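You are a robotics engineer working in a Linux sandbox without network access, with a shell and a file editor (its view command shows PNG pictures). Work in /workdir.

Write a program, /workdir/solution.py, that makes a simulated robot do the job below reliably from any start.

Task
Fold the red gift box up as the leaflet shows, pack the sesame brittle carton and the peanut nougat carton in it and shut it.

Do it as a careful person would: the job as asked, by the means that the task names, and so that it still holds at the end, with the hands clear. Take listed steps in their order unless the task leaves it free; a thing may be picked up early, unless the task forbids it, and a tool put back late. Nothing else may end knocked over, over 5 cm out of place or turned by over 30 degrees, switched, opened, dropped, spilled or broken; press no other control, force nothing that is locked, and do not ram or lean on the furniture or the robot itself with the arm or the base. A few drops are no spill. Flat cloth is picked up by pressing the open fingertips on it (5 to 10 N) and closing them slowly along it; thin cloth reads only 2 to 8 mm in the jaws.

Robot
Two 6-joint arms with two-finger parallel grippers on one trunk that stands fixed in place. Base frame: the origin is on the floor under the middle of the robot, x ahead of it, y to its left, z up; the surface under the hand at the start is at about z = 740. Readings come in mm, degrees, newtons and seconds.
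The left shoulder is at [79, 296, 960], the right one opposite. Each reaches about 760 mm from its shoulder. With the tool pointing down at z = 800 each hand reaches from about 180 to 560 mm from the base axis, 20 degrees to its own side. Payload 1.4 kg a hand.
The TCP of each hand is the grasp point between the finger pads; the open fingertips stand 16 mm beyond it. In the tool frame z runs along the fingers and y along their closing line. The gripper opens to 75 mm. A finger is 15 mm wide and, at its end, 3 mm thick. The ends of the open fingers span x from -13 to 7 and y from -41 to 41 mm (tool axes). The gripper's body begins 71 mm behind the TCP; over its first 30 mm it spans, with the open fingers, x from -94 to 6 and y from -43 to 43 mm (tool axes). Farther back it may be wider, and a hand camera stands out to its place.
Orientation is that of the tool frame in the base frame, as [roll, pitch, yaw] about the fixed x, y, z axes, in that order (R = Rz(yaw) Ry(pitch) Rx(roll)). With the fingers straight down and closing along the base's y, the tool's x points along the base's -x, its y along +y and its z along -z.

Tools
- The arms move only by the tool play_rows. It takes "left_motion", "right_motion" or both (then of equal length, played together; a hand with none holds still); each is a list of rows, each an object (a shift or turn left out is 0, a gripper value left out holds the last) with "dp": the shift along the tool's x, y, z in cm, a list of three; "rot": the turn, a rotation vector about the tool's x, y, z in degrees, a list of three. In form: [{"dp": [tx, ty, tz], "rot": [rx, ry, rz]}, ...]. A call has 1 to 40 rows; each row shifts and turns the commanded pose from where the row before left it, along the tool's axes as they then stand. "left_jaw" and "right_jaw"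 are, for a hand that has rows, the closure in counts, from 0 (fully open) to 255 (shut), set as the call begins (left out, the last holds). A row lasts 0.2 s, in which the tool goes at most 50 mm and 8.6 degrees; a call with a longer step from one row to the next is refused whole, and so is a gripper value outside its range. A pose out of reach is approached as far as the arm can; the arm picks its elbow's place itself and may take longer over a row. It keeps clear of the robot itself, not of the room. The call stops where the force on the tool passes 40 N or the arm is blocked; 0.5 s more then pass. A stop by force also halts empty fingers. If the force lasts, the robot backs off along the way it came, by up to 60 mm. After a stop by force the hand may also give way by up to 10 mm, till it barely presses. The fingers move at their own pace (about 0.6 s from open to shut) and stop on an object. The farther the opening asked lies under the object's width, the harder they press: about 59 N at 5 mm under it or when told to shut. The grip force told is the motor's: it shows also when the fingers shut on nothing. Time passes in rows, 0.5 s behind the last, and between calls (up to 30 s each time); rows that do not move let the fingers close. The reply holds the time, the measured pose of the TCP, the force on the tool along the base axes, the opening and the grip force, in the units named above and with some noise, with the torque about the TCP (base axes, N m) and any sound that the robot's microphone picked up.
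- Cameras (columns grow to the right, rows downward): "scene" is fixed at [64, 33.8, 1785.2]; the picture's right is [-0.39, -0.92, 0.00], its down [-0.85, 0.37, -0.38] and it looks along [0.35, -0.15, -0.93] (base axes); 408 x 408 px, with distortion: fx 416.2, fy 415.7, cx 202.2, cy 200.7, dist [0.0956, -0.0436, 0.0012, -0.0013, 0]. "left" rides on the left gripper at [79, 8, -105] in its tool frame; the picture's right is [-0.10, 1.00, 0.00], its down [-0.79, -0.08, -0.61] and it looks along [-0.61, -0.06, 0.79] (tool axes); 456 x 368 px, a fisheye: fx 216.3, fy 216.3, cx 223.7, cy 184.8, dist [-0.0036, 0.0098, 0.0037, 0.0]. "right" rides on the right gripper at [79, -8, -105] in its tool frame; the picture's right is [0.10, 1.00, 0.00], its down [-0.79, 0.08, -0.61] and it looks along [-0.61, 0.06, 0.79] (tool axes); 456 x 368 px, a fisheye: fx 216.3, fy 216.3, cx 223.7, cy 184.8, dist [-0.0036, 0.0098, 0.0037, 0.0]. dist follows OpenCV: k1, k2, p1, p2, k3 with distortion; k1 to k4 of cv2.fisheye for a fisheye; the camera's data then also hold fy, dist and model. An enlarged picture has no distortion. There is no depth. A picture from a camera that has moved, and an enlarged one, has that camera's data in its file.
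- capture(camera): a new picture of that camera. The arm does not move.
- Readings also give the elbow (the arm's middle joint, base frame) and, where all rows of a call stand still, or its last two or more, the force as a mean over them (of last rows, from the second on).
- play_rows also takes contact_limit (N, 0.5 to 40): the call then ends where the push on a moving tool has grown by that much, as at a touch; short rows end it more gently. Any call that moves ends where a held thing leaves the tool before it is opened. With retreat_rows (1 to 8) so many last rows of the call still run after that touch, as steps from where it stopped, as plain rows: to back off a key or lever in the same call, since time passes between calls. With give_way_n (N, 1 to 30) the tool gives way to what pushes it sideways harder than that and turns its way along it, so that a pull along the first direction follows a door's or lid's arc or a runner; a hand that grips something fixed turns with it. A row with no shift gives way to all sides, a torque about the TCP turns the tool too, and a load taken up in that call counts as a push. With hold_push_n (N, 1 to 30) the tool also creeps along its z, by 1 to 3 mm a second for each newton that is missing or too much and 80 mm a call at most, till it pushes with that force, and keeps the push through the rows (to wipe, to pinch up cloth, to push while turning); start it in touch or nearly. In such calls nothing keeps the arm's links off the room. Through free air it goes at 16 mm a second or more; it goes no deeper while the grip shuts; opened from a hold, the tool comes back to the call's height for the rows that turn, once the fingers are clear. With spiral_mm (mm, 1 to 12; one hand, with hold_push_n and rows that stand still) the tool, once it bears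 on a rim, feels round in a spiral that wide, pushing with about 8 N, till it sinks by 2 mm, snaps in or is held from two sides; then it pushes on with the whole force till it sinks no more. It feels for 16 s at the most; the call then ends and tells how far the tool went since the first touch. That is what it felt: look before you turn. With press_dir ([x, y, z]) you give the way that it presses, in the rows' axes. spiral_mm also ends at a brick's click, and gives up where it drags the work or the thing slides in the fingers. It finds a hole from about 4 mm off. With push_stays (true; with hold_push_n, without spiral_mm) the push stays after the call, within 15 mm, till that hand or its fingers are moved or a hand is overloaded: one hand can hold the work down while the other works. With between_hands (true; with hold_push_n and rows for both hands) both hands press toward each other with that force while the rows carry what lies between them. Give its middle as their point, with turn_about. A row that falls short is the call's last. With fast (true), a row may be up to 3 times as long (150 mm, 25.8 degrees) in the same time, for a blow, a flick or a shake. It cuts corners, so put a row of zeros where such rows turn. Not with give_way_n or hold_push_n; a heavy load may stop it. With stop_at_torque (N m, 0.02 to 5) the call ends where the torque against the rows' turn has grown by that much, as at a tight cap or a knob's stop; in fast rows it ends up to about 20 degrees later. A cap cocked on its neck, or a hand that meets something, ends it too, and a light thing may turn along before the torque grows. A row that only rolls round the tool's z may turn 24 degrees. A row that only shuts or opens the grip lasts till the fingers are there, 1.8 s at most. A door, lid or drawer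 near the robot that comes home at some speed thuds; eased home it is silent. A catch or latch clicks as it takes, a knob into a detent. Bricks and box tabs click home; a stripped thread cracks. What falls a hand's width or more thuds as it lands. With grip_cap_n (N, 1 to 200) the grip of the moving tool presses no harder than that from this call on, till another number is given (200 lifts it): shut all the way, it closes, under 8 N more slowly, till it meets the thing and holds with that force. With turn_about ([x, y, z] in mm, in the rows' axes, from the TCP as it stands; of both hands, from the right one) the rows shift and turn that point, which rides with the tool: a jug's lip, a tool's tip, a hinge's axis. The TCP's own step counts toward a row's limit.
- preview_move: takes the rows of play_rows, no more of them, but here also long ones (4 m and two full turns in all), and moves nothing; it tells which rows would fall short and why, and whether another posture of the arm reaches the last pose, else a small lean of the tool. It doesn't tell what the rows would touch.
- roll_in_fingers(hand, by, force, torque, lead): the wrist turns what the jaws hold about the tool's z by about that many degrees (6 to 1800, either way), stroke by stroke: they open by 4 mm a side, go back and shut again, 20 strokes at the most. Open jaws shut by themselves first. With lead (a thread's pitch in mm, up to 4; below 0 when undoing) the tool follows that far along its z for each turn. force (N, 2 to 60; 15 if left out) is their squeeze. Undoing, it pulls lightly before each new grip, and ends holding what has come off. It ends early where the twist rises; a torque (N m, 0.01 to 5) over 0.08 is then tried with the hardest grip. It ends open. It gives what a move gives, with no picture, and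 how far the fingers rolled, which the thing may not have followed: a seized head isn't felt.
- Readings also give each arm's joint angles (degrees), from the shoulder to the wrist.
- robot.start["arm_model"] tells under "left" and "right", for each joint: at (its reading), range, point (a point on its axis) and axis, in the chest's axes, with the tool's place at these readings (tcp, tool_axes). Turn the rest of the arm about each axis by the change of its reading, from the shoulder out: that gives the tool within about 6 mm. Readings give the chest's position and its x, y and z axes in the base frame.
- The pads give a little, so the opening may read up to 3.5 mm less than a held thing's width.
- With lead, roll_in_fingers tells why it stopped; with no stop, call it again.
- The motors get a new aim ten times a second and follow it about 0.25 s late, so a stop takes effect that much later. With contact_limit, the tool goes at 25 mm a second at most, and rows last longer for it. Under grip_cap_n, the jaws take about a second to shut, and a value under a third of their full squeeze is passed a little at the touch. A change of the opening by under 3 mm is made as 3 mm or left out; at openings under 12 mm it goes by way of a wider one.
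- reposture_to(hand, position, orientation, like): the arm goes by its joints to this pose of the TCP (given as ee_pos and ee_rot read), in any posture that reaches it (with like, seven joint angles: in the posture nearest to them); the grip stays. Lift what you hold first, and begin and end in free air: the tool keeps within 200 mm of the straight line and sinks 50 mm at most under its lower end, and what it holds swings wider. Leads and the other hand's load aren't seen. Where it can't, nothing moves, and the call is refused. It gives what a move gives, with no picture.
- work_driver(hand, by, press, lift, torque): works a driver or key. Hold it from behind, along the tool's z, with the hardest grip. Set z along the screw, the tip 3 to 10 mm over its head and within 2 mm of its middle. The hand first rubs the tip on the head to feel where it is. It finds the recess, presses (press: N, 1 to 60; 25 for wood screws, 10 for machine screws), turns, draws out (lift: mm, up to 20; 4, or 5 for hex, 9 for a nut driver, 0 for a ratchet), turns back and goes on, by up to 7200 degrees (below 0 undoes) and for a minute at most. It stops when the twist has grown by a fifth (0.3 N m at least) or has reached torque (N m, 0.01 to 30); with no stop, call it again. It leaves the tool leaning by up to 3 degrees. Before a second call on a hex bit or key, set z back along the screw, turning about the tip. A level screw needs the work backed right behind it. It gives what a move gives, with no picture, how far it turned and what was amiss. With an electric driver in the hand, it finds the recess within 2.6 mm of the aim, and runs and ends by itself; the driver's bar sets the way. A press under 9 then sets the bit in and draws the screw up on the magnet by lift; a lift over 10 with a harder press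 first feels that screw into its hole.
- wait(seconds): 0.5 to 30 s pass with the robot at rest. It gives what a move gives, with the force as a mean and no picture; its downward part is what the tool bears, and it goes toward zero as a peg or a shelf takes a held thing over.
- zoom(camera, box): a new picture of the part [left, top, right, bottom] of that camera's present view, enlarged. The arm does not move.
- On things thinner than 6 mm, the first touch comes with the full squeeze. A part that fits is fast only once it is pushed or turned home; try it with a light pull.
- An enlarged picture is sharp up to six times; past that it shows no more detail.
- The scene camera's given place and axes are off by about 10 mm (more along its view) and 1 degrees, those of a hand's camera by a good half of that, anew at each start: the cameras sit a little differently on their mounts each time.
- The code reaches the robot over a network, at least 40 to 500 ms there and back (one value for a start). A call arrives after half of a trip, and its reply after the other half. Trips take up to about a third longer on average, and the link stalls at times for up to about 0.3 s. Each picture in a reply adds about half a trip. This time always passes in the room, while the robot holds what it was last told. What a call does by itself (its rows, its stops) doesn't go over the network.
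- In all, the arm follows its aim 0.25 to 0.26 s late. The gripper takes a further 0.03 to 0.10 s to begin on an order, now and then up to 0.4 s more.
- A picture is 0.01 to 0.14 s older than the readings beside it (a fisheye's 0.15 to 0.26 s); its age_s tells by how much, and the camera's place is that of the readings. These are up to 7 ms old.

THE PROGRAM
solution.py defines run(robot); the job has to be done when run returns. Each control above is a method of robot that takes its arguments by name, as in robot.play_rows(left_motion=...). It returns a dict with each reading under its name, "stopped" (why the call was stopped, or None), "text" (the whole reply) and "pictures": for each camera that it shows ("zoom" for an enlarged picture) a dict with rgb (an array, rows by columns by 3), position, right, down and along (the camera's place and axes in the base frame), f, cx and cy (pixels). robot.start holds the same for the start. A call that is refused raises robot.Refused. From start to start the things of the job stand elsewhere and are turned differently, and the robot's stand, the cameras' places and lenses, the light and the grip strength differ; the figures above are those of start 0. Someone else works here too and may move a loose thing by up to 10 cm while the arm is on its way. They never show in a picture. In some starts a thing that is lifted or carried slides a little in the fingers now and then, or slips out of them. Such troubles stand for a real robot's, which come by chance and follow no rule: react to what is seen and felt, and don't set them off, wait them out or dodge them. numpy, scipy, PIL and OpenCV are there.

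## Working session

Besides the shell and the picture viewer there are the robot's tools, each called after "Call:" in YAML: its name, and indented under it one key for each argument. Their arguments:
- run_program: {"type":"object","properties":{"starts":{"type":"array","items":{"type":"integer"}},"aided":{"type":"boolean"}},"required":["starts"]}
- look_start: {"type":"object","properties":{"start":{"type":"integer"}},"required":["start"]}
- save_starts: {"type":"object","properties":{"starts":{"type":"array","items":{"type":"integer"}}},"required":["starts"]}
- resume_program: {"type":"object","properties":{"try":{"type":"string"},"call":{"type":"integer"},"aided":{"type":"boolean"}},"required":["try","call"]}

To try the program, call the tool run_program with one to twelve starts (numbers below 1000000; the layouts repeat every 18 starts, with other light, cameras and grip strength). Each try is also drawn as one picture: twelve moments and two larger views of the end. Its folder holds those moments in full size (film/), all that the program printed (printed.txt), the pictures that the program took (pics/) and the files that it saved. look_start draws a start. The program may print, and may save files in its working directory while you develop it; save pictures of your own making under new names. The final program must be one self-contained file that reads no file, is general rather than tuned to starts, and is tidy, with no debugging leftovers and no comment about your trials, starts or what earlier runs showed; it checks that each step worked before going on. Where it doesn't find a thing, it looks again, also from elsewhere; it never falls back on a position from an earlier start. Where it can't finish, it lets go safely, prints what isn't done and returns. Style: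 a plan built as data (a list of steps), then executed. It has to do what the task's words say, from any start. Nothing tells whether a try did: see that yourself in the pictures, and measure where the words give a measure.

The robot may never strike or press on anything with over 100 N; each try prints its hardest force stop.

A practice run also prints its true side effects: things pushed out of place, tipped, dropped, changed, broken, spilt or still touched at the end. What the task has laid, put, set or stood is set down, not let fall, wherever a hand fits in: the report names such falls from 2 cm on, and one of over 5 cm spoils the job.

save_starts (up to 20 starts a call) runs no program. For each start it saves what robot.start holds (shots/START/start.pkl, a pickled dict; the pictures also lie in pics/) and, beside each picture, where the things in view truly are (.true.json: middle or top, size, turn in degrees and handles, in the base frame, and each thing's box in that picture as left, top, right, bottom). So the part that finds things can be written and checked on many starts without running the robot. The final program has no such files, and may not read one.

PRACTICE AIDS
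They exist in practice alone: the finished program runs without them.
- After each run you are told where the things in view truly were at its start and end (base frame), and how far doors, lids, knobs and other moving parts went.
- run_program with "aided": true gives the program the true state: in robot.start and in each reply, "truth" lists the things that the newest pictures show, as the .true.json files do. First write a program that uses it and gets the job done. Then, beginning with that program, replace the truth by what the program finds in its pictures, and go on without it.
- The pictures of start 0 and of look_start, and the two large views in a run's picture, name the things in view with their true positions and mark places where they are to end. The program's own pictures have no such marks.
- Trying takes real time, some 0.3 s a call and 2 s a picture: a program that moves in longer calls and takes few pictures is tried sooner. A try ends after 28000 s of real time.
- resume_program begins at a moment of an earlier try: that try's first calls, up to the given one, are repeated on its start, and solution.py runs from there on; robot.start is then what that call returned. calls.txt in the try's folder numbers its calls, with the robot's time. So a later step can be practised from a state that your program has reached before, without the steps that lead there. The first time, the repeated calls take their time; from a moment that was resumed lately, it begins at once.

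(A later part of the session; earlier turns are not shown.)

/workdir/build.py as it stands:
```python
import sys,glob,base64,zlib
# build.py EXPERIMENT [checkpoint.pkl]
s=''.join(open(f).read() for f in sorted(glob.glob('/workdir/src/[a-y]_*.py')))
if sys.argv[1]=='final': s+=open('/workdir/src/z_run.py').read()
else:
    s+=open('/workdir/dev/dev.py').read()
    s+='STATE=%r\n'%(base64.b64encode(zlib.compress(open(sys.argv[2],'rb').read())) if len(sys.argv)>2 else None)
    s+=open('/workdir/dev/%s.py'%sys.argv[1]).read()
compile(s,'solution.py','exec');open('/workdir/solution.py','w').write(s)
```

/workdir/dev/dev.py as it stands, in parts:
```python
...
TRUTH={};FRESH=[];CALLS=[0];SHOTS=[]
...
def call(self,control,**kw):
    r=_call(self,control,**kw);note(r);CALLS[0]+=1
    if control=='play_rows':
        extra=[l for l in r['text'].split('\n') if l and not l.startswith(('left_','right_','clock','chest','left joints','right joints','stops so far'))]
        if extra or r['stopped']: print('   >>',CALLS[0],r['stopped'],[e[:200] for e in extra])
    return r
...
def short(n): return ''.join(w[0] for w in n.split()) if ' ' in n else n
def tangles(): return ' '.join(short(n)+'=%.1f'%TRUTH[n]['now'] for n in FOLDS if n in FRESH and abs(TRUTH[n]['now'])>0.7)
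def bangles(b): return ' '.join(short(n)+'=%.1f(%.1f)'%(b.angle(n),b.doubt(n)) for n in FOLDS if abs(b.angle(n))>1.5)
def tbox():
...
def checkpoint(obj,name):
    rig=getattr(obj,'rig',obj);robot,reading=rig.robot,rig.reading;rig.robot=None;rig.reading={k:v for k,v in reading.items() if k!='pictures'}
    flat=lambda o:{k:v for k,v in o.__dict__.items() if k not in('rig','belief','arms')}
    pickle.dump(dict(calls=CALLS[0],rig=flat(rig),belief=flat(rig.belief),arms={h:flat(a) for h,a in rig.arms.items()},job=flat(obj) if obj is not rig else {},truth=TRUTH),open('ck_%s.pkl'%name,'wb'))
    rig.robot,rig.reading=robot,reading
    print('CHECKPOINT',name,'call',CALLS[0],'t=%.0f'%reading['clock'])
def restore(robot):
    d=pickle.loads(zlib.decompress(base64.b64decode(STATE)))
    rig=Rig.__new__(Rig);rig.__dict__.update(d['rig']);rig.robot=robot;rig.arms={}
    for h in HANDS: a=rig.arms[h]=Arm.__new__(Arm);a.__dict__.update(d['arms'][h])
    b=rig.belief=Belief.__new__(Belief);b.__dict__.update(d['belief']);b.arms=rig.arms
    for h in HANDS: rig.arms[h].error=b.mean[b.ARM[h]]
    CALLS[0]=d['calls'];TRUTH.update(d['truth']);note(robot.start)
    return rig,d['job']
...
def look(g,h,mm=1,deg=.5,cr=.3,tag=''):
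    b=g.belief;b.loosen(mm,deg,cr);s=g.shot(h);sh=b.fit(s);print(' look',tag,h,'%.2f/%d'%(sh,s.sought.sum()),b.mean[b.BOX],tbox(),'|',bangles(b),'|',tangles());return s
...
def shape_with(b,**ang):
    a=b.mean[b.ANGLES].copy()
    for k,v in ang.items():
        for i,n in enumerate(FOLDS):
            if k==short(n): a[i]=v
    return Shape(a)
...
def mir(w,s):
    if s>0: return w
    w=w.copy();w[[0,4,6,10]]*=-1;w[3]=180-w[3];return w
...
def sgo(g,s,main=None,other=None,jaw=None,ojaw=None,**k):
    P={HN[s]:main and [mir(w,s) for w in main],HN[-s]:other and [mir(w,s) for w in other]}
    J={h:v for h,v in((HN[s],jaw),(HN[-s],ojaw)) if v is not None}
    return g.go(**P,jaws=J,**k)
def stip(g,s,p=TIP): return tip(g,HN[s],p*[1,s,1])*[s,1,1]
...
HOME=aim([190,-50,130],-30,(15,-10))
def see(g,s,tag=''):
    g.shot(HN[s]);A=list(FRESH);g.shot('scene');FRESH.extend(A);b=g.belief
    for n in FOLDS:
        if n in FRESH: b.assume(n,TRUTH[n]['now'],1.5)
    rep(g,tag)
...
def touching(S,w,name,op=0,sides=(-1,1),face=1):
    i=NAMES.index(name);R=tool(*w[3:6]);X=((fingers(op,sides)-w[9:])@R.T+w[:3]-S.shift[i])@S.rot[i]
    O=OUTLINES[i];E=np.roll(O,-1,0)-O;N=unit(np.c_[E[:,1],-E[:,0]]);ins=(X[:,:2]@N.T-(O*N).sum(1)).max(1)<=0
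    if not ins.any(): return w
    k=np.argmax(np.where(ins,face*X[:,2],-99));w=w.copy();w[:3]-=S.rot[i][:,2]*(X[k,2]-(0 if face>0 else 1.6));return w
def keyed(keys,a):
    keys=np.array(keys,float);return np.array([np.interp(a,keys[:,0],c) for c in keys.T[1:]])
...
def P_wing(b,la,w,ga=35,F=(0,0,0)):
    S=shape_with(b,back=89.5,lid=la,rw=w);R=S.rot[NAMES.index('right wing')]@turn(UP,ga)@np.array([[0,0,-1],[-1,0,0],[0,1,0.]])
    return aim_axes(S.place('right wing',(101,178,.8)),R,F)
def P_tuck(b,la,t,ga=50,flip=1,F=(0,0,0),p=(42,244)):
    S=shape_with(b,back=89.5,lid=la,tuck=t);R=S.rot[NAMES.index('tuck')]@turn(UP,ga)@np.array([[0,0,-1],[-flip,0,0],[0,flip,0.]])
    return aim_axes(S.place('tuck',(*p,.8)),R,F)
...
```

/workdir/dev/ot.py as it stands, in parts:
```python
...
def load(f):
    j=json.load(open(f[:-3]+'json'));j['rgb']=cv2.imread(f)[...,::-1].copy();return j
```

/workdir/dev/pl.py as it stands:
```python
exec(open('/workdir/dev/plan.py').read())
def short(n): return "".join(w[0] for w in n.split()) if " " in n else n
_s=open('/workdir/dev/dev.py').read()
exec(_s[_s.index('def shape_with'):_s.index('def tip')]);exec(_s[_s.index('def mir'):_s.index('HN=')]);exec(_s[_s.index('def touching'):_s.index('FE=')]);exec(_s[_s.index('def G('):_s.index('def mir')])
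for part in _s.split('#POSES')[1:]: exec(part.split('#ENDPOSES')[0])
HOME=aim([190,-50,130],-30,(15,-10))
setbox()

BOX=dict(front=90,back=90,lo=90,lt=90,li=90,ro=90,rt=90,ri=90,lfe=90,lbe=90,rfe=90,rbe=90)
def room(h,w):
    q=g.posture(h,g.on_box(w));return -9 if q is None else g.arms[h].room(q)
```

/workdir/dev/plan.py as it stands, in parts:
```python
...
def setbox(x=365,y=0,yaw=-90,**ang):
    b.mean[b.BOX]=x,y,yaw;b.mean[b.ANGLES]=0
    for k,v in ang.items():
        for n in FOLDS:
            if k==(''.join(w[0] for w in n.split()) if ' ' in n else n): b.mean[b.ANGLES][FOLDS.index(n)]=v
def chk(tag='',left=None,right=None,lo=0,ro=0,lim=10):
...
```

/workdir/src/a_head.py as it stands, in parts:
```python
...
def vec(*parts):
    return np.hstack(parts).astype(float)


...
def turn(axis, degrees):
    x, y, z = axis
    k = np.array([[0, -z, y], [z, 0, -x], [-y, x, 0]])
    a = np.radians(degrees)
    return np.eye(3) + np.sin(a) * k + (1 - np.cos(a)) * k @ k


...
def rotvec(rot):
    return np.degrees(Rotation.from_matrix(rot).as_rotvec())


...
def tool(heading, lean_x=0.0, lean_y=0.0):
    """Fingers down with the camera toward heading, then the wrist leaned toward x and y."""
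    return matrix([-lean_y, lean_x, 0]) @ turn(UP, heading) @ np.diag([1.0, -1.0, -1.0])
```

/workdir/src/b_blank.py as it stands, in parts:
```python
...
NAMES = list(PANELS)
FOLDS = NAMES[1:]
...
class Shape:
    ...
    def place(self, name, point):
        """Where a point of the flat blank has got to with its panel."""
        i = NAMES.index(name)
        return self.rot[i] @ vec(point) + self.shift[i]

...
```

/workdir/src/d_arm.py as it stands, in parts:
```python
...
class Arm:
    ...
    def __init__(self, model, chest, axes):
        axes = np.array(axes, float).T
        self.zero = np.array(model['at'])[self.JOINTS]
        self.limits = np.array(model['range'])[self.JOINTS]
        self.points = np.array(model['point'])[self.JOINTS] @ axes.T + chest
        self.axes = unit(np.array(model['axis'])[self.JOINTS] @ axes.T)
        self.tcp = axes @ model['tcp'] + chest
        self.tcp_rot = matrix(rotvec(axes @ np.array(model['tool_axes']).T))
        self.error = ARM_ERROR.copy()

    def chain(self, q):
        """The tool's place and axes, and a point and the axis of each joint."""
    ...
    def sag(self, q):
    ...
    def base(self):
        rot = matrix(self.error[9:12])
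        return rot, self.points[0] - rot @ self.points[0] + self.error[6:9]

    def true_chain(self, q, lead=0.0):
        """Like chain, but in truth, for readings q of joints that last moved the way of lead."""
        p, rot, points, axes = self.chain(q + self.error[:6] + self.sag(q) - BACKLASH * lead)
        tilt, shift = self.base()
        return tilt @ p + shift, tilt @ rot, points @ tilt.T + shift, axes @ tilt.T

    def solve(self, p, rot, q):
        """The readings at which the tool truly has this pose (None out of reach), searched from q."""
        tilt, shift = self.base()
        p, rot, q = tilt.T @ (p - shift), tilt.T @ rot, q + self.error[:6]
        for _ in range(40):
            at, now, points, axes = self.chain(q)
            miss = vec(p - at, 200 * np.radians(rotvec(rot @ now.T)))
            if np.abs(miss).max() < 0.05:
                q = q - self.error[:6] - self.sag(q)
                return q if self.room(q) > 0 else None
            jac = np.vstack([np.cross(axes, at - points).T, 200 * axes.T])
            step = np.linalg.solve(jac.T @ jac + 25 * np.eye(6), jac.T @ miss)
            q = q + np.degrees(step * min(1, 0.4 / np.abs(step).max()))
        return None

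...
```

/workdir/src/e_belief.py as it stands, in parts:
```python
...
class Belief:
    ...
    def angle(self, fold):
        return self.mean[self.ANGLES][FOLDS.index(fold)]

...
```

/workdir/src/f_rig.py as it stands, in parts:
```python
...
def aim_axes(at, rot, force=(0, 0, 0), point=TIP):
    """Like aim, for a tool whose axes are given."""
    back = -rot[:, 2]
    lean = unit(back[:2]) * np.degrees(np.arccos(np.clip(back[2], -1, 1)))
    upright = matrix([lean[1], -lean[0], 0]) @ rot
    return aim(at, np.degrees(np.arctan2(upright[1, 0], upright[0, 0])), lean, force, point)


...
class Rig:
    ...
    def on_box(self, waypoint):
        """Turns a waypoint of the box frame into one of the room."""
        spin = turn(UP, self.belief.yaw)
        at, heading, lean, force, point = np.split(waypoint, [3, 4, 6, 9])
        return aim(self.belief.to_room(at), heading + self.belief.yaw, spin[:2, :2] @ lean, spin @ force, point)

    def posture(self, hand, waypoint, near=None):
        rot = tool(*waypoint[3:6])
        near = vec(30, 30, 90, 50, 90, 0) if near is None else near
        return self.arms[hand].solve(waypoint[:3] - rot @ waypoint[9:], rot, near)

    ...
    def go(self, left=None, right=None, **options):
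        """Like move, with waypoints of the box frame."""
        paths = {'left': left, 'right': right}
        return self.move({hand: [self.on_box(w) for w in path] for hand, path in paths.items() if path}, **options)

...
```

```bash
cd /workdir; python3 - <<'E'
s=open('dev/dev.py').read()
s+='''
#POSES
def P_corner(b,la,out=0,off=0,op=48,F=(0,0,0),w=93):
    S=shape_with(b,back=89.5,lid=la,rw=w);R=turn((1,0,0),keyed([(-10,2),(10,12),(50,40)],la)[0])@tool(-135,20,20)
    W=aim_axes(S.place('right wing',(70+33,111.6+66,-4)),R,F,vec(6,-op/2,16))
    W=touching(S,W,'right wing',op,(-1,));W[:3]+=vec(out,0,0)-off*S.rot[NAMES.index('lid')][:,2];return W
def P_vee(b,la,t,rho=34,x=25,op=None,F=(0,0,0)):
    S=shape_with(b,back=89.5,lid=la,tuck=t);A=S.place('tuck',(x,216.4+rho,0));B=S.place('lid',(x,216.4-rho,0))
    R=turn((1,0,0),la+t/2-90)@tool(0,10,0)
    return aim_axes((A+B)/2,R,F,vec(5,0,16)),np.linalg.norm(A-B)
#ENDPOSES
'''
open('dev/dev.py','w').write(s)
E
cat > /tmp/t1.py <<'E'
exec(open('/workdir/dev/pl.py').read())
print('wings')
for la,wl,wr in((-28,0,23),(-15,45,45),(-10,105,45),(-10,55,105),(0,55,55)):
  for cx in(350,390):
    setbox(cx,lid=la,rw=wr,lw=wl,**BOX);chk('%s %d'%((la,wl,wr),cx),mir(P_wing(b,la,wl,28),-1),P_wing(b,la,wr,28),lim=8)
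print('tuck')
for la,t in((-8,0),(-10,50),(-30,90),(-42,112),(0,60),(12,58)):
  for cx in(350,390):
    setbox(cx,lid=la,rw=55,lw=55,tuck=t,**BOX);chk('%s %d'%((la,t),cx),mir(HOME,-1),P_tuck(b,la,t,40),ro=0)
print('corner')
for la,w,out,off in((-8,52,40,6),(0,52,26,3),(0,93,0,0),(15,93,0,0),(30,93,0,0),(50,93,0,0),(50,88,20,5)):
  for cx in(350,390):
    setbox(cx,lid=la,rw=w,lw=w,tuck=58,**BOX);W=P_corner(b,la,out,off);chk('%s %d'%((la,w),cx),mir(W,-1),W,48,48,lim=14)
print('vee')
for la,t in((45,55),(50,60),(50,90),(52,114),(68,112)):
  for cx in(350,390):
    setbox(cx,lid=la,rw=88,lw=88,tuck=t,**BOX);W,op=P_vee(b,la,t);chk('%s %d op %.0f'%((la,t),cx,op),mir(HOME,-1),W,0,op,lim=8)
E
python3 /tmp/t1.py
```

```text
wings
(-28, 0, 23) 350 | l room 19(J4) tip/left_wing=0 finger/left_wing=6 | r room 36(J5) tip/right_wing=0 finger/right_wing=6 | gap 194 tip-tip cmd 194 tip-tip
(-28, 0, 23) 390 | l room 7(J4) tip/left_wing=0 finger/left_wing=6 | r room 36(J5) tip/right_wing=0 finger/right_wing=6 | gap 194 tip-tip cmd 194 tip-tip
(-15, 45, 45) 350 | l room 40(J3) tip/left_wing=-0 finger/left_wing=5 | r room 40(J3) tip/right_wing=-0 finger/right_wing=5 | gap 157 plate-plate cmd 157 plate-plate
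(-15, 45, 45) 390 | l room 49(J3) tip/left_wing=-0 finger/left_wing=5 | r room 49(J3) tip/right_wing=-0 finger/right_wing=5 | gap 157 plate-plate cmd 157 plate-plate
(-10, 105, 45) 350 | l room 41(J5) tip/left_wing=-1 finger/left_wing=5 | r room 34(J3) tip/right_wing=-0 finger/right_wing=5 | gap 58 j5-plate cmd 58 j5-plate
(-10, 105, 45) 390 | l room 43(J5) tip/left_wing=-1 finger/left_wing=5 | r room 43(J3) tip/right_wing=-0 finger/right_wing=5 | gap 63 j5-plate cmd 63 j5-plate
(-10, 55, 105) 350 | l room 32(J3) tip/left_wing=-0 finger/left_wing=5 | r room 41(J5) tip/right_wing=-1 finger/right_wing=5 | gap 43 plate-j5 cmd 43 plate-j5
(-10, 55, 105) 390 | l room 40(J3) tip/left_wing=-0 finger/left_wing=5 | r room 43(J5) tip/right_wing=-1 finger/right_wing=5 | gap 48 plate-j5 cmd 48 plate-j5
(0, 55, 55) 350 | l room 21(J3) tip/left_wing=-0 finger/left_wing=5 | r room 21(J3) tip/right_wing=-0 finger/right_wing=5 | gap 133 plate-plate cmd 133 plate-plate
(0, 55, 55) 390 | l room 29(J3) tip/left_wing=-0 finger/left_wing=5 | r room 29(J3) tip/right_wing=-0 finger/right_wing=5 | gap 133 plate-plate cmd 133 plate-plate
tuck
(-8, 0) 350 | l room 45(J3)  | r room 38(J4) tip/tuck=1 finger/tuck=2 | gap 185 j5-plate cmd 185 j5-plate
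(-8, 0) 390 | l room 49(J4)  | r room 30(J4) tip/tuck=1 finger/tuck=2 | gap 188 j5-plate cmd 188 j5-plate
(-10, 50) 350 | l room 45(J3)  | r room 38(J3) tip/tuck=0 finger/tuck=1 | gap 148 plate-finger cmd 148 plate-finger
(-10, 50) 390 | l room 49(J4)  | r room 46(J3) tip/tuck=0 finger/tuck=1 | gap 148 plate-finger cmd 148 plate-finger
(-30, 90) 350 | l room 45(J3)  | r room 27(J3) tip/tuck=-0 finger/tuck=0 | gap 151 plate-finger cmd 151 plate-finger
(-30, 90) 390 | l room 49(J4)  | r room 36(J3) tip/tuck=-0 finger/tuck=0 | gap 151 plate-finger cmd 151 plate-finger
(-42, 112) 350 | l room 45(J3)  | r room 16(J4) tip/tuck=-1 finger/tuck=0 | gap 158 plate-finger cmd 158 plate-finger
(-42, 112) 390 | l room 49(J4)  | r room 21(J4) tip/tuck=-1 finger/tuck=0 | gap 157 plate-finger cmd 157 plate-finger
(0, 60) 350 | l room 45(J3)  | r room 19(J3) tip/tuck=-0 finger/tuck=1 | gap 145 plate-finger cmd 145 plate-finger
(0, 60) 390 | l room 49(J4)  | r room 26(J3) tip/tuck=-0 finger/tuck=1 | gap 145 plate-finger cmd 145 plate-finger
(12, 58) 350 | l room 45(J3)  | r room 9(J3) tip/tuck=-0 finger/tuck=1 | gap 148 plate-finger cmd 148 plate-finger
(12, 58) 390 | l room 49(J4)  | r room 16(J3) tip/tuck=-0 finger/tuck=1 | gap 148 plate-finger cmd 148 plate-finger
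corner
(-8, 52) 350 | l room 13(J4) tip/lid=8 tip/left_wing=8 | r room 13(J4) tip/lid=8 tip/right_wing=8 | gap 146 tip-tip cmd 146 tip-tip
(-8, 52) 390 | l room 2(J4) tip/lid=8 tip/left_wing=8 | r room 2(J4) tip/lid=8 tip/right_wing=8 | gap 146 tip-tip cmd 146 tip-tip
(0, 52) 350 | l room 21(J4) tip/lid=4 tip/left_wing=1 finger/lid=9 finger/tuck=12 finger/left_wing=9 | r room 21(J4) tip/lid=4 tip/right_wing=1 finger/lid=9 finger/tuck=12 finger/right_wing=9 | gap 118 tip-tip cmd 118 tip-tip
(0, 52) 390 | l room 13(J4) tip/lid=4 tip/left_wing=1 finger/lid=9 finger/tuck=12 finger/left_wing=9 | r room 13(J4) tip/lid=4 tip/right_wing=1 finger/lid=9 finger/tuck=12 finger/right_wing=9 | gap 118 tip-tip cmd 118 tip-tip
(0, 93) 350 | l room 22(J4) tip/lid=1 tip/left_wing=-0 finger/lid=6 finger/tuck=9 finger/left_wing=8 | r room 22(J4) tip/lid=1 tip/right_wing=-0 finger/lid=6 finger/tuck=9 finger/right_wing=8 | gap 66 tip-tip cmd 66 tip-tip
(0, 93) 390 | l room 13(J4) tip/lid=1 tip/left_wing=-0 finger/lid=6 finger/tuck=9 finger/left_wing=8 | r room 13(J4) tip/lid=1 tip/right_wing=-0 finger/lid=6 finger/tuck=9 finger/right_wing=8 | gap 66 tip-tip cmd 66 tip-tip
(15, 93) 350 | l room 37(J4) tip/lid=1 tip/left_wing=-0 finger/lid=9 finger/tuck=14 finger/left_wing=8 | r room 37(J4) tip/lid=1 tip/right_wing=-0 finger/lid=9 finger/tuck=14 finger/right_wing=8 | gap 66 tip-tip cmd 66 tip-tip
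(15, 93) 390 | l room 31(J4) tip/lid=1 tip/left_wing=0 finger/lid=9 finger/tuck=14 finger/left_wing=8 | r room 31(J4) tip/lid=1 tip/right_wing=0 finger/lid=9 finger/tuck=14 finger/right_wing=8 | gap 66 tip-tip cmd 66 tip-tip
(30, 93) 350 | l room 50(J6) tip/lid=1 tip/left_wing=0 finger/lid=11 finger/left_wing=8 | r room 50(J6) tip/lid=1 tip/right_wing=0 finger/lid=11 finger/right_wing=8 | gap 66 tip-tip cmd 66 tip-tip
(30, 93) 390 | l room 50(J4) tip/lid=1 tip/left_wing=-0 finger/lid=11 finger/left_wing=8 | r room 50(J4) tip/lid=1 tip/right_wing=-0 finger/lid=11 finger/right_wing=8 | gap 66 tip-tip cmd 66 tip-tip
(50, 93) 350 | l room 46(J3) tip/lid=0 tip/left_wing=0 finger/lid=13 finger/left_wing=8 | r room 46(J3) tip/lid=0 tip/right_wing=0 finger/lid=13 finger/right_wing=8 | gap 66 tip-tip cmd 66 tip-tip
(50, 93) 390 | l room 51(J6) tip/lid=0 tip/left_wing=0 finger/lid=13 finger/left_wing=8 | r room 51(J6) tip/lid=0 tip/right_wing=0 finger/lid=13 finger/right_wing=8 | gap 66 tip-tip cmd 66 tip-tip
(50, 88) 350 | l room 45(J3) tip/lid=5 tip/left_wing=13 | r room 45(J3) tip/lid=5 tip/right_wing=13 | gap 106 tip-tip cmd 106 tip-tip
(50, 88) 390 | l room 54(J6) tip/lid=5 tip/left_wing=13 | r room 54(J6) tip/lid=5 tip/right_wing=13 | gap 106 tip-tip cmd 106 tip-tip
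vee
(45, 55) 350 op 61 | l room 45(J3)  | r room 16(J4) tip/lid=1 tip/tuck=0 | gap 52 plate-finger cmd 52 plate-finger
(45, 55) 390 op 61 | l room 49(J4)  | r room 8(J4) tip/lid=1 tip/tuck=0 | gap 52 plate-finger cmd 52 plate-finger
(50, 60) 350 op 60 | l room 45(J3)  | r room 27(J4) tip/lid=1 tip/tuck=0 | gap 56 plate-plate cmd 56 plate-plate
(50, 60) 390 op 60 | l room 49(J4)  | r room 21(J4) tip/lid=1 tip/tuck=0 | gap 56 plate-plate cmd 56 plate-plate
(50, 90) 350 op 49 | l room 45(J3)  | r room 44(J4) tip/lid=1 tip/tuck=-0 | gap 57 plate-plate cmd 57 plate-plate
(50, 90) 390 op 49 | l room 49(J4)  | r room 41(J4) tip/lid=1 tip/tuck=-0 | gap 57 plate-plate cmd 57 plate-plate
(52, 114) 350 op 38 | l room 45(J3)  | r room 60(J4) tip/lid=1 tip/tuck=-1 | gap 50 plate-j5 cmd 50 plate-j5
(52, 114) 390 op 38 | l room 49(J4)  | r room 59(J4) tip/lid=1 tip/tuck=-1 | gap 54 plate-j5 cmd 54 plate-j5
(68, 112) 350 op 39 | l room 45(J3)  | r room 50(J3) tip/front=7 tip/lid=1 tip/tuck=-1 | gap 51 plate-j5 cmd 51 plate-j5
(68, 112) 390 op 39 | l room 49(J4)  | r room 55(J3) tip/front=7 tip/lid=1 tip/tuck=-1 | gap 53 plate-j5 cmd 53 plate-j5
```

```bash
cd /workdir; cat >> dev/dev.py <<'E'
def back_off(w,d):
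    w=w.copy();w[:3]-=d*tool(*w[3:6])[:,2];w[6:9]=0;return w
def both(g,path,other=None,op=None,**k):
    return sgo(g,1,path,other or path,jaw=op,ojaw=op,**k) if 0 else g.go(right=path,left=[mir(w,-1) for w in(other or path)],jaws=None if op is None else dict(left=op,right=op),**k)
def wings(g):
    b=g.belief;la=b.angle('lid');R=P_wing(b,la,b.angle('right wing'),24);L=P_wing(b,la,b.angle('left wing'),24)
    both(g,[back_off(R,50),R],[back_off(L,50),L],30,speed=80,rest=1)
    both(g,[R],[L],0,rest=5,grip_cap_n=200);see(g,1,'pinched %s %s'%(g.reading['left_opening'],g.reading['right_opening']))
    W=lambda w,la=-12:P_wing(b,la,w,24,(0,0,-1))
    both(g,[W(25,-20),W(45)],speed=70);see(g,1,'45')
    both(g,[W(45)],[W(w) for w in(65,85,108)],speed=70,rest=25);see(g,-1,'left')
    both(g,[W(w) for w in(45,45,65,85,108)],[W(w) for w in(80,55)],speed=70,rest=25);see(g,1,'right')
    both(g,[W(w,-3) for w in(80,55)],[W(55,-3)],speed=70);see(g,1,'55')
    w=P_wing(b,-3,55,24);both(g,[w],op=30,rest=3);both(g,[back_off(w,50),HOME],rest=1);see(g,1,'rest')
def tuck(g):
    b=g.belief;la=b.angle('lid');w=P_tuck(b,la,0,36)
    sgo(g,1,[back_off(w,50),w],jaw=30,speed=100,rest=1);sgo(g,1,[w],jaw=0,rest=5);see(g,1,'pinched %s'%g.reading['right_opening'])
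    for la,t,f in((-10,30,0),(-18,60,1),(-30,90,2),(-42,112,2)):
        sgo(g,1,[P_tuck(b,la,t,36,F=(0,0,-f))],speed=60);see(g,1,'%d %d'%(la,t))
    g.call('wait',seconds=20)
    sgo(g,1,[P_tuck(b,la,t,36) for la,t in((-25,85),(-5,66),(5,64))],speed=60);see(g,1,'back')
    w=P_tuck(b,5,64,36);sgo(g,1,[w],jaw=30,rest=3);sgo(g,1,[back_off(w,60),HOME],rest=1);see(g,1,'rest')
E
cat > dev/j1.py <<'E'
def run(robot):
    g,_=restore(robot);b=g.belief
    wings(g);look(g,'right',4,2);look(g,'left',0,0);checkpoint(g,'wings')
    tuck(g);look(g,'right',4,2);look(g,'left',0,0);checkpoint(g,'tuck')
E
python3 - <<'E'
s=open('/workdir/dev/dev.py').read()
s=s.replace("for n in FOLDS if n in FRESH and abs(TRUTH[n]['now'])>0.7)","for n in FOLDS if n in FRESH and abs(TRUTH[n]['now'])>0.7 and abs(TRUTH[n]['now']-90)>2.6)")
s=s.replace("for n in FOLDS if abs(b.angle(n))>1.5)","for n in FOLDS if abs(b.angle(n))>1.5 and abs(b.angle(n)-90)>2.6)")
open('/workdir/dev/dev.py','w').write(s)
E
python3 build.py j1 runs/049*/ck_packed.pkl
```

```text
(no output)
```

Call:
resume_program:
  try: "049_start14"
  call: 363
  aided: true

```text
start 14: the program crashed; ended at 591 s after 24 calls; force stops 0; side effects: none; picture: runs/050_start14/film.png
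truly, at the start (base frame, mm): red gift box middle [423.0, 9.0, 741.0], turned -83.0 degrees; sesame brittle carton middle [407.0, 272.0, 749.0], turned 161.0 degrees; red gift box inside top [427.0, 9.0, 742.0], turned -83.0 degrees; peanut nougat carton middle [515.0, 231.0, 749.0], turned -90.0 degrees; price ticket middle [436.0, -440.0, 768.0], turned -90.0 degrees; ticket rest middle [435.0, -440.0, 749.0], turned -90.0 degrees; catch cup middle [385.0, -549.0, 757.0], turned -82.0 degrees; wheel housing middle [515.0, -540.0, 783.0], turned -96.0 degrees; red gift box left inner wall middle [403.0, 177.0, 741.0], turned to 0.0 degrees (shut 90.0, open 0.0); red gift box left wall top middle [406.0, 147.0, 741.0], turned to 0.0 degrees (shut 90.0, open 0.0); red gift box left front ear middle [331.0, 98.0, 741.0], turned to -0.0 degrees (shut 90.0, open 0.0); red gift box left outer wall middle [410.0, 116.0, 741.0], turned to -0.0 degrees (shut 90.0, open 0.0); green lead middle [422.0, 440.0, 742.0]; dispenser stand middle [483.0, -680.0, 790.0], turned -90.0 degrees; red gift box left back ear middle [491.0, 117.0, 741.0], turned to 0.0 degrees (shut 90.0, open 0.0); red gift box front wall middle [342.0, -1.0, 741.0], turned to 0.0 degrees (shut 90.0, open 0.0)
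truly, at the end (base frame, mm): red gift box middle [386.0, -1.0, 741.0], turned -85.0 degrees; sesame brittle carton middle [416.0, 2.0, 751.0], turned 93.0 degrees; red gift box inside top [390.0, -1.0, 742.0], turned -85.0 degrees; peanut nougat carton middle [362.0, -4.0, 751.0], turned -85.0 degrees; red gift box left wall top middle [380.0, 75.0, 799.0], turned to 87.6 degrees (shut 90.0, open 0.0); red gift box right wall top middle [392.0, -77.0, 799.0], turned to 89.0 degrees (shut 90.0, open 0.0); red gift box left lid wing middle [429.0, 85.0, 855.0], turned to 54.6 degrees (shut 90.0, open 0.0); red gift box right lid wing middle [443.0, -79.0, 856.0], turned to 56.4 degrees (shut 90.0, open 0.0); red gift box left outer wall middle [379.0, 77.0, 770.0], turned to 89.5 degrees (shut 90.0, open 0.0); red gift box right outer wall middle [392.0, -80.0, 770.0], turned to 89.6 degrees (shut 90.0, open 0.0); red gift box left inner wall middle [380.0, 72.0, 771.0], turned to 91.8 degrees (shut 90.0, open 0.0); red gift box right inner wall middle [392.0, -75.0, 771.0], turned to 91.0 degrees (shut 90.0, open 0.0); red gift box front wall middle [332.0, -6.0, 770.0], turned to 89.4 degrees (shut 90.0, open 0.0); red gift box lid middle [453.0, 4.0, 849.0], turned to -17.5 degrees (shut 90.0, open 0.0); red gift box tuck flap middle [475.0, 6.0, 924.0], turned to 0.1 degrees (shut 90.0, open 0.0); red gift box back wall middle [439.0, 3.0, 770.0], turned to 91.2 degrees (shut 90.0, open 0.0)
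truly, parts that move: red gift box left inner wall turns from 90 (shut) to 0 (open) degrees: 0 at the start, 0 to 92.2 on the way, 91.8 at the end; red gift box left wall top turns from 90 (shut) to 0 (open) degrees: 0 at the start, 0 to 88 on the way, 87.6 at the end; red gift box left front ear turns from 90 (shut) to 0 (open) degrees: -0 at the start, -0 to 89.5 on the way, 89.5 at the end; red gift box left outer wall turns from 90 (shut) to 0 (open) degrees: -0 at the start, -0 to 89.6 on the way, 89.5 at the end; red gift box left back ear turns from 90 (shut) to 0 (open) degrees: 0 at the start, 0 to 89.5 on the way, 89.5 at the end; red gift box front wall turns from 90 (shut) to 0 (open) degrees: 0 at the start, 0 to 90.2 on the way, 89.4 at the end; red gift box right front ear turns from 90 (shut) to 0 (open) degrees: 89.8 at the start, 89.5 to 90 on the way, 89.5 at the end; red gift box right wall top turns from 90 (shut) to 0 (open) degrees: 102.5 at the start, 73.9 to 103.4 on the way, 89 at the end
pinched 1.1 1.1 t=554  lid=-29.2 rw=24.0 ([383.0, -1.0, 741.0], -86.0, 0)
45 t=558  lid=-13.8 lw=44.4 rw=45.7 ([384.0, -2.0, 741.0], -85.0, 0)
left t=568  lid=-12.9 lw=107.8 rw=45.7 ([385.0, -2.0, 742.0], -86.0, 0)
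right t=581  lid=-13.7 lw=55.4 rw=107.2 ([386.0, 0.0, 741.0], -86.0, 0)
55 t=585  lid=-5.0 lw=54.5 rw=56.1 ([386.0, -1.0, 741.0], -85.0, 0)
rest t=590  lid=-17.5 lw=54.6 rw=56.4 ([386.0, -1.0, 741.0], -85.0, 0)
 look  right 0.96/145 [384.6  -1.6 -85.5] ([386.0, -1.0, 741.0], -85.0, 0) | lid=-17.2(1.3) lw=54.6(1.5) rw=56.4(1.5) | lid=-17.5 lw=54.6 rw=56.4
 look  left 0.93/111 [384.7  -1.5 -85.4] ([386.0, -1.0, 741.0], -85.0, 0) | lid=-17.2(1.3) lw=54.6(1.6) rw=56.4(1.6) | lid=-17.5 lw=54.6 rw=56.4
CHECKPOINT wings call 387 t=590
Traceback (most recent call last):
  File "solution.py", line 1065, in run
    tuck(g);look(g,'right',4,2);look(g,'left',0,0);checkpoint(g,'tuck')
    ~~~~^^^
  File "solution.py", line 1055, in tuck
    sgo(g,1,[back_off(w,50),w],jaw=30,speed=100,rest=1);sgo(g,1,[w],jaw=0,rest=5);see(g,1,'pinched %s'%g.reading['right_opening'])
    ~~~^^^^^^^^^^^^^^^^^^^^^^^^^^^^^^^^^^^^^^^^^^^^^^^^
  File "solution.py", line 869, in sgo
    return g.go(**P,jaws=J,**k)
           ~~~~^^^^^^^^^^^^^^^^
  File "solution.py", line 640, in go
    return self.move({hand: [self.on_box(w) for w in path] for hand, path in paths.items() if path}, **options)
           ~~~~~~~~~^^^^^^^^^^^^^^^^^^^^^^^^^^^^^^^^^^^^^^^^^^^^^^^^^^^^^^^^^^^^^^^^^^^^^^^^^^^^^^^^^^^^^^^^^^^
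  File "solution.py", line 622, in move
    rows[hand].append(self.row(hand, plan[k - 1] + t * (plan[k] - plan[k - 1])))
                      ~~~~~~~~^^^^^^^^^^^^^^^^^^^^^^^^^^^^^^^^^^^^^^^^^^^^^^^^^
  File "solution.py", line 596, in row
    raise GiveUp(f'the {hand} hand cannot reach {np.round(waypoint[:6])}')
<run_path>.GiveUp: the right hand cannot reach [481. -86. 945. 264.  14. -50.]
```

```bash
cd /workdir; cat > /tmp/t1.py <<'E'
exec(open('/workdir/dev/pl.py').read())
for la in(-20,-15,-10,0):
  s='la %d'%la
  for ga in(20,26,32,38):
    r=[]
    for cx in(350,390):
        setbox(cx,lid=la,**BOX);w=P_tuck(b,la,0,ga);u=w.copy();u[0]+=42;r+=[room('right',w),room('right',u)]
    s+=' | ga%d %3.0f %3.0f %3.0f %3.0f'%(ga,*r)
  print(s)
for ga in(26,32):
  for la,t in((-30,90),(-42,112),(-48,120),(0,64),(10,64)):
    r=[]
    for cx in(335,350,390):
        setbox(cx,lid=la,**BOX);w=P_tuck(b,la,t,ga);u=w.copy();u[0]+=42;r+=[room('right',w),room('right',u)]
    print(ga,la,t,vec(r))
for la in(5,15,25):
  s='la %d'%la
  for w in(0,15,30,45,60,80,105):
    r=[]
    for cx in(335,350,390):
        setbox(cx,lid=la,**BOX);r+=[room('right',P_wing(b,la,w,24))]
    s+=' | w%d %3.0f %3.0f %3.0f'%(w,*r)
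  print(s)
E
python3 /tmp/t1.py
```

```text
la -20 | ga20  17  16  17  16 | ga26  22  22  22  12 | ga32  26  17  14   4 | ga38  18  11   1  -9
la -15 | ga20  19  17  18  17 | ga26  24  23  24  23 | ga32  29  26  26  17 | ga38  28  21  17  11
la -10 | ga20  20  18  20  18 | ga26  25  24  25  24 | ga32  31  30  31  27 | ga38  36  30  28  22
la 0 | ga20  23  20  22  19 | ga26  29  26  28  26 | ga32  35  32  34  32 | ga38  41  38  40  38
26 -30 90 [25. 22. 28. 25. 34. 35.]
26 -42 112 [ 9. 10. 12. 12. 19. 19.]
26 -48 120 [ 5.  5.  8.  8. 15. 15.]
26 0 64 [13.  9. 16. 12. 24. 21.]
26 10 64 [-9. -9. -9. -9.  5.  5.]
32 -30 90 [24. 21. 27. 24. 36. 33.]
32 -42 112 [11. 10. 13. 13. 20. 19.]
32 -48 120 [ 6.  5.  9.  8. 16. 15.]
32 0 64 [13.  8. 15. 11. 24. 20.]
32 10 64 [-9. -9.  1. -9.  7.  6.]
la 5 | w0  24  24  23 | w15  30  33  32 | w30  18  21  30 | w45  11  14  23 | w60  10  13  20 | w80  18  20  26 | w105  21  22  26
la 15 | w0  26  26  25 | w15  20  23  33 | w30   9  12  21 | w45   2   4  10 | w60  -9  -9   3 | w80   6   6   7 | w105  11  13  18
la 25 | w0  27  28  27 | w15  11  15  24 | w30  -9  -9   2 | w45  -9  -9  -9 | w60  -9  -9  -9 | w80  -9  -9  -9 | w105  -9  -9  -9
```

```bash
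cd /workdir; python3 - <<'E'
s=open('dev/dev.py').read()
a=s.index('def P_corner');c=s.index('def P_vee')
s=s[:a]+'''def P_corner(b,la,out=0,off=0,op=50,F=(0,0,0),up=0):
    S=shape_with(b,back=89.5,lid=la);R=turn((1,0,0),keyed([(-15,12),(10,15),(50,40)],la)[0])@tool(-135,20,20)
    W=aim_axes(S.place('lid',(68.5,111.6+64,33)),R,F,vec(6,-op/2,16))
    W=touching(S,W,'lid',op,(1,));W[:3]+=vec(out,0,0)+S.rot[NAMES.index('lid')]@vec(0,up,-off);return W
'''+s[c:]
s=s.replace("w=P_tuck(b,la,0,36)\n    sgo(g,1,[back_off(w,50),w]","w=P_tuck(b,la,0,28)\n    sgo(g,1,[w+vec(42,np.zeros(11)),w]").replace("P_tuck(b,la,t,36","P_tuck(b,la,t,28").replace("((-25,85),(-5,66),(5,64))","((-25,85),(-4,62))").replace("w=P_tuck(b,5,64,36)","w=P_tuck(b,-4,62,28)").replace("[back_off(w,60),HOME]","[w+vec(45,np.zeros(11)),HOME+vec(0,0,30,np.zeros(9))]")
s+='''
def enter(g):
    b=g.belief;la=b.angle('lid');C=lambda *a,**k:P_corner(b,*a,**k)
    both(g,[C(la,75,8,up=25),C(la,42,8),C(la,30,4)],op=50,speed=80,rest=1);see(g,1,'beside')
    for a in((la+3,18,1),(la+8,8),(0,0),(15,0),(30,0),(42,0),(52,0)):
        both(g,[C(*a,F=(-.6 if a[1]>10 else -1.2,-.3,-.3))],speed=50);see(g,1,'%s %s'%(a,stip(g,1,vec(6,-25,16))))
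    both(g,[C(52,0)],rest=10)
    both(g,[C(52,12,4),C(52,30,25),HOME+vec(0,0,30,np.zeros(9))],speed=60,rest=1);see(g,1,'rest')
'''
open('dev/dev.py','w').write(s)
E
cat > /tmp/t1.py <<'E'
exec(open('/workdir/dev/pl.py').read())
for la,w,out,off,up in((-17,55,75,8,25),(-17,55,42,8,0),(-17,55,30,4,0),(-14,60,18,1,0),(-9,80,8,0,0),(0,93,0,0,0),(15,93,0,0,0),(30,93,0,0,0),(50,93,0,0,0),(50,88,30,25,0)):
  for cx in(350,390):
    setbox(cx,lid=la,rw=w,lw=w,tuck=58,**BOX);W=P_corner(b,la,out,off,up=up);chk('%s %d %s'%((la,w),cx,W[:3]),mir(W,-1),W,50,50,lim=7)
E
python3 /tmp/t1.py | sed 's/| l room.*| r room/r room/'
cat > dev/j2.py <<'E'
def run(robot):
    g,_=restore(robot);b=g.belief
    tuck(g);look(g,'right',4,2);look(g,'left',0,0);checkpoint(g,'tuck')
    enter(g);look(g,'right',4,2);look(g,'left',0,0);checkpoint(g,'enter')
E
python3 build.py j2 runs/050*/ck_wings.pkl
```

```text
(-17, 55) 350 [144.  63. 149.] r room 15(J4)  | gap 211 tip-tip cmd 211 tip-tip
(-17, 55) 390 [144.  63. 149.] r room 5(J4)  | gap 211 tip-tip cmd 211 tip-tip
(-17, 55) 350 [110.  56. 125.] r room 22(J4)  | gap 145 tip-tip cmd 145 tip-tip
(-17, 55) 390 [110.  56. 125.] r room 13(J4)  | gap 145 tip-tip cmd 145 tip-tip
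(-17, 55) 350 [ 98.  52. 127.] r room 22(J4) tip/lid=6 tip/tuck=7 tip/right_wing=6 finger/lid=5 finger/tuck=6 finger/right_wing=5 | gap 121 tip-tip cmd 121 tip-tip
(-17, 55) 390 [ 98.  52. 127.] r room 13(J4) tip/lid=6 tip/tuck=7 tip/right_wing=6 finger/lid=5 finger/tuck=6 finger/right_wing=5 | gap 122 tip-tip cmd 122 tip-tip
(-14, 60) 350 [ 86.  44. 128.] r room 24(J4) tip/lid=3 tip/tuck=6 tip/right_wing=0 finger/lid=2 finger/tuck=2 finger/right_wing=7 | gap 98 tip-tip cmd 98 tip-tip
(-14, 60) 390 [ 86.  44. 128.] r room 16(J4) tip/lid=3 tip/tuck=6 tip/right_wing=0 finger/lid=2 finger/tuck=2 finger/right_wing=7 | gap 97 tip-tip cmd 97 tip-tip
(-9, 80) 350 [ 76.  34. 127.] r room 27(J4) tip/lid=1 tip/right_wing=0 finger/lid=1 finger/tuck=2 | gap 78 tip-tip cmd 78 tip-tip
(-9, 80) 390 [ 76.  34. 127.] r room 19(J4) tip/lid=1 tip/right_wing=0 finger/lid=1 finger/tuck=2 | gap 77 tip-tip cmd 77 tip-tip
(0, 93) 350 [ 68.  21. 123.] r room 31(J4) tip/lid=1 tip/right_wing=-1 finger/lid=4 finger/tuck=5 | gap 62 tip-tip cmd 62 tip-tip
(0, 93) 390 [ 68.  21. 123.] r room 24(J4) tip/lid=1 tip/right_wing=-1 finger/lid=4 finger/tuck=5 | gap 61 tip-tip cmd 61 tip-tip
(15, 93) 350 [ 68.   5. 112.] r room 41(J4) tip/lid=1 tip/right_wing=-1 | gap 62 tip-tip cmd 62 tip-tip
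(15, 93) 390 [ 68.   5. 112.] r room 35(J4) tip/lid=1 tip/right_wing=-1 | gap 62 tip-tip cmd 62 tip-tip
(30, 93) 350 [68. -7. 98.] r room 50(J6) tip/lid=1 tip/right_wing=-1 | gap 62 tip-tip cmd 62 tip-tip
(30, 93) 390 [68. -7. 98.] r room 52(J4) tip/lid=1 tip/right_wing=-1 | gap 62 tip-tip cmd 62 tip-tip
(50, 93) 350 [ 68. -17.  75.] r room 47(J3) tip/lid=1 tip/right_wing=-1 | gap 62 tip-tip cmd 62 tip-tip
(50, 93) 390 [ 68. -17.  75.] r room 51(J6) tip/lid=1 tip/right_wing=-1 | gap 62 tip-tip cmd 62 tip-tip
(50, 88) 350 [98. -0. 94.] r room 49(J3)  | gap 122 tip-tip cmd 122 tip-tip
(50, 88) 390 [98. -0. 94.] r room 56(J6)  | gap 122 tip-tip cmd 122 tip-tip
```

Call:
resume_program:
  try: "050_start14"
  call: 387
  aided: true

```text
start 14: the program crashed; ended at 591 s after 0 calls; force stops 0; side effects: none; picture: runs/051_start14/film.png
truly, at the start (base frame, mm): red gift box middle [423.0, 9.0, 741.0], turned -83.0 degrees; sesame brittle carton middle [407.0, 272.0, 749.0], turned 161.0 degrees; red gift box inside top [427.0, 9.0, 742.0], turned -83.0 degrees; peanut nougat carton middle [515.0, 231.0, 749.0], turned -90.0 degrees; price ticket middle [436.0, -440.0, 768.0], turned -90.0 degrees; ticket rest middle [435.0, -440.0, 749.0], turned -90.0 degrees; catch cup middle [385.0, -549.0, 757.0], turned -82.0 degrees; wheel housing middle [515.0, -540.0, 783.0], turned -96.0 degrees; red gift box left inner wall middle [403.0, 177.0, 741.0], turned to 0.0 degrees (shut 90.0, open 0.0); red gift box left wall top middle [406.0, 147.0, 741.0], turned to 0.0 degrees (shut 90.0, open 0.0); red gift box left front ear middle [331.0, 98.0, 741.0], turned to -0.0 degrees (shut 90.0, open 0.0); red gift box left outer wall middle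 [410.0, 116.0, 741.0], turned to -0.0 degrees (shut 90.0, open 0.0); green lead middle [422.0, 440.0, 742.0]; dispenser stand middle [483.0, -680.0, 790.0], turned -90.0 degrees; red gift box left back ear middle [491.0, 117.0, 741.0], turned to 0.0 degrees (shut 90.0, open 0.0); red gift box front wall middle [342.0, -1.0, 741.0], turned to 0.0 degrees (shut 90.0, open 0.0)
truly, at the end (base frame, mm): red gift box middle [386.0, -1.0, 741.0], turned -85.0 degrees; sesame brittle carton middle [416.0, 2.0, 751.0], turned 93.0 degrees; red gift box inside top [390.0, -1.0, 742.0], turned -85.0 degrees; peanut nougat carton middle [362.0, -4.0, 751.0], turned -85.0 degrees; red gift box left wall top middle [380.0, 75.0, 799.0], turned to 87.6 degrees (shut 90.0, open 0.0); red gift box right wall top middle [392.0, -77.0, 799.0], turned to 89.0 degrees (shut 90.0, open 0.0); red gift box left lid wing middle [429.0, 85.0, 855.0], turned to 54.6 degrees (shut 90.0, open 0.0); red gift box right lid wing middle [443.0, -79.0, 856.0], turned to 56.4 degrees (shut 90.0, open 0.0); red gift box left outer wall middle [379.0, 77.0, 770.0], turned to 89.5 degrees (shut 90.0, open 0.0); red gift box right outer wall middle [392.0, -80.0, 770.0], turned to 89.6 degrees (shut 90.0, open 0.0); red gift box left inner wall middle [380.0, 72.0, 771.0], turned to 91.8 degrees (shut 90.0, open 0.0); red gift box right inner wall middle [392.0, -75.0, 771.0], turned to 91.0 degrees (shut 90.0, open 0.0); red gift box front wall middle [332.0, -6.0, 770.0], turned to 89.4 degrees (shut 90.0, open 0.0); red gift box lid middle [453.0, 4.0, 849.0], turned to -17.5 degrees (shut 90.0, open 0.0); red gift box tuck flap middle [475.0, 6.0, 924.0], turned to 0.1 degrees (shut 90.0, open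 0.0); red gift box back wall middle [439.0, 3.0, 770.0], turned to 91.2 degrees (shut 90.0, open 0.0)
truly, parts that move: red gift box left inner wall turns from 90 (shut) to 0 (open) degrees: 0 at the start, 0 to 92 on the way, 91.8 at the end; red gift box left wall top turns from 90 (shut) to 0 (open) degrees: 0 at the start, 0 to 87.8 on the way, 87.6 at the end; red gift box left front ear turns from 90 (shut) to 0 (open) degrees: -0 at the start, -0 to -0 on the way, -0 at the end; red gift box left outer wall turns from 90 (shut) to 0 (open) degrees: -0 at the start, -0 to 89.6 on the way, 89.5 at the end; red gift box left back ear turns from 90 (shut) to 0 (open) degrees: 0 at the start, 0 to 0 on the way, 0 at the end; red gift box front wall turns from 90 (shut) to 0 (open) degrees: 0 at the start, 0 to 89.4 on the way, 89.4 at the end; red gift box right wall top turns from 90 (shut) to 0 (open) degrees: 89.2 at the start, 89 to 89.2 on the way, 89 at the end; red gift box left lid wing turns from 90 (shut) to 0 (open) degrees: 0.6 at the start, 0.6 to 107.8 on the way, 54.6 at the end
Traceback (most recent call last):
  File "solution.py", line 1072, in run
    tuck(g);look(g,'right',4,2);look(g,'left',0,0);checkpoint(g,'tuck')
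    ~~~~^^^
  File "solution.py", line 1055, in tuck
    sgo(g,1,[w+vec(42,np.zeros(11)),w],jaw=30,speed=100,rest=1);sgo(g,1,[w],jaw=0,rest=5);see(g,1,'pinched %s'%g.reading['right_opening'])
    ~~~^^^^^^^^^^^^^^^^^^^^^^^^^^^^^^^^^^^^^^^^^^^^^^^^^^^^^^^^
  File "solution.py", line 869, in sgo
    return g.go(**P,jaws=J,**k)
           ~~~~^^^^^^^^^^^^^^^^
  File "solution.py", line 640, in go
    return self.move({hand: [self.on_box(w) for w in path] for hand, path in paths.items() if path}, **options)
           ~~~~~~~~~^^^^^^^^^^^^^^^^^^^^^^^^^^^^^^^^^^^^^^^^^^^^^^^^^^^^^^^^^^^^^^^^^^^^^^^^^^^^^^^^^^^^^^^^^^^
  File "solution.py", line 622, in move
    rows[hand].append(self.row(hand, plan[k - 1] + t * (plan[k] - plan[k - 1])))
                      ~~~~~~~~^^^^^^^^^^^^^^^^^^^^^^^^^^^^^^^^^^^^^^^^^^^^^^^^^
  File "solution.py", line 596, in row
    raise GiveUp(f'the {hand} hand cannot reach {np.round(waypoint[:6])}')
<run_path>.GiveUp: the right hand cannot reach [485. -78. 925. 264.  15. -62.]
```

```bash
cd /workdir; cat >> dev/pl.py <<'E'
def useck(f):
    d=pickle.load(open(glob.glob(f)[0],'rb'));b.mean[:]=d['belief']['mean'];return d
E
cat > /tmp/t1.py <<'E'
exec(open('/workdir/dev/pl.py').read())
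useck('runs/050*/ck_wings.pkl');print(b.mean[18:36],g.arms['right'].limits.T)
for ga in(16,20,24,28,32):
    w=P_tuck(b,-17.2,0,ga);u=w.copy();u[0]+=42;print(ga,g.on_box(w)[:6],g.posture('right',g.on_box(w)),g.posture('right',g.on_box(u)))
E
python3 /tmp/t1.py
```

```text
[-0. -1.  0. -1. -0. -1. -2.  3.  0. -0. -1. -0. -4. -5.  6. -0.  0. -0.] [[-148.  -88.    2.  -88.    2. -118.]
 [ 173.  118.  175.   88.  178.  118.]]
16 [482. -36. 925. -99.  12. -74.] [ 12.  49.  66.  56.  15. -61.] [  7.  55.  55.  80.  15. -80.]
20 [482. -36. 925. -98.  13. -70.] [ 13.  51.  60.  64.  19. -64.] [  8.  55.  51.  83.  19. -80.]
24 [482. -36. 925. -97.  14. -66.] [ 14.  53.  54.  71.  23. -66.] [  9.  57.  47.  85.  23. -79.]
28 [482. -36. 925. -96.  15. -62.] [ 15.  55.  47.  77.  26. -67.] None
32 [482. -36. 925. -95.  16. -58.] [ 16.  58.  40.  82.  30. -68.] None
```

```bash
cd /workdir; python3 - <<'E'
s=open('src/d_arm.py').read()
a=s.index('    def solve');c=s.index('    def room')
s=s[:a]+'''    def solve(self, p, rot, point, q):
        """The readings, searched from q, at which a point of the tool truly is at p and the tool has these axes.

        At a joint's limit the axes may be a little off. None if the pose is out of reach.
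        """
        tilt, shift = self.base()
        p, rot, bias = tilt.T @ (p - shift), tilt.T @ rot, self.error[:6] + self.sag(q)
        for lever in [200] * 25 + [15] * 10:
            at, now, points, axes = self.chain(q + bias)
            at = at + now @ point
            miss = vec(p - at, lever * np.radians(rotvec(rot @ now.T)))
            jac = np.vstack([np.cross(axes, at - points).T, lever * axes.T])
            free = np.ones(6, bool)
            for _ in range(2):
                step = np.linalg.solve((jac * free).T @ (jac * free) + lever / 8 * np.eye(6), (jac * free).T @ miss)
                free &= np.where(step > 0, q < self.limits[:, 1], q > self.limits[:, 0])
            q = np.clip(q + np.degrees(step * min(1, 0.4 / (np.abs(step).max() + 1e-9))), *self.limits.T)
            if np.abs(miss).max() < 0.05:
                break
        if np.linalg.norm(miss[:3]) < 2 and np.degrees(np.linalg.norm(miss[3:]) / lever) < 12:
            return np.clip(q + bias - self.error[:6] - self.sag(q), *self.limits.T)
        return None

'''+s[c:]
s=s.replace("self.limits = np.array(model['range'])[self.JOINTS]","self.limits = np.array(model['range'])[self.JOINTS] + [1.0, -1.0]")
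open('src/d_arm.py','w').write(s)
s=open('src/f_rig.py').read()
s=s.replace("""        rot = tool(*waypoint[3:6])
        near = vec(30, 30, 90, 50, 90, 0) if near is None else near
        return self.arms[hand].solve(waypoint[:3] - rot @ waypoint[9:], rot, near)""","""        near = vec(30, 30, 90, 50, 90, 0) if near is None else near
        return self.arms[hand].solve(waypoint[:3], tool(*waypoint[3:6]), waypoint[9:], near)""")
open('src/f_rig.py','w').write(s)
E
cat > /tmp/t1.py <<'E'
exec(open('/workdir/dev/pl.py').read())
useck('runs/050*/ck_wings.pkl');print(g.arms['right'].limits.T)
for ga in(16,24,28,32,40,50):
    w=P_tuck(b,-17.2,0,ga);u=w.copy();u[0]+=42;t=time.time();q=g.posture('right',g.on_box(u));t=time.time()-t
    print(ga,q,'%.3f'%t)
    if q is not None: p,R,_,_=g.arms['right'].true_chain(q);print('   ',p+R@u[9:]-g.on_box(u)[:3],rotvec(R@tool(*g.on_box(u)[3:6]).T))
E
python3 /tmp/t1.py; sed -i 's/P_tuck(b,la,0,28)/P_tuck(b,la,0,25)/; s/P_tuck(b,la,t,28/P_tuck(b,la,t,25/g; s/P_tuck(b,-4,62,28)/P_tuck(b,-4,62,25)/' dev/dev.py; python3 build.py j2 runs/050*/ck_wings.pkl
```

```text
[[-147.  -87.    3.  -87.    3. -117.]
 [ 172.  117.  174.   87.  177.  117.]]
16 [  7.  55.  55.  80.  15. -80.] 0.003
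    [-0. -0.  0.] [-0. -0.  0.]
24 [  9.  57.  47.  85.  23. -79.] 0.002
    [-0. -0.  0.] [-0. -0. -0.]
28 [ 10.  57.  44.  87.  27. -78.] 0.008
    [ 0.  0. -0.] [ 0. -0. -0.]
32 [ 11.  57.  42.  87.  30. -76.] 0.008
    [ 0.  0. -0.] [ 0. -1. -1.]
40 [ 13.  56.  40.  87.  38. -72.] 0.008
    [ 0.  0. -0.] [ 0. -2. -3.]
50 [ 16.  55.  38.  87.  47. -69.] 0.008
    [ 0.  0. -0.] [ 2. -5. -4.]
```

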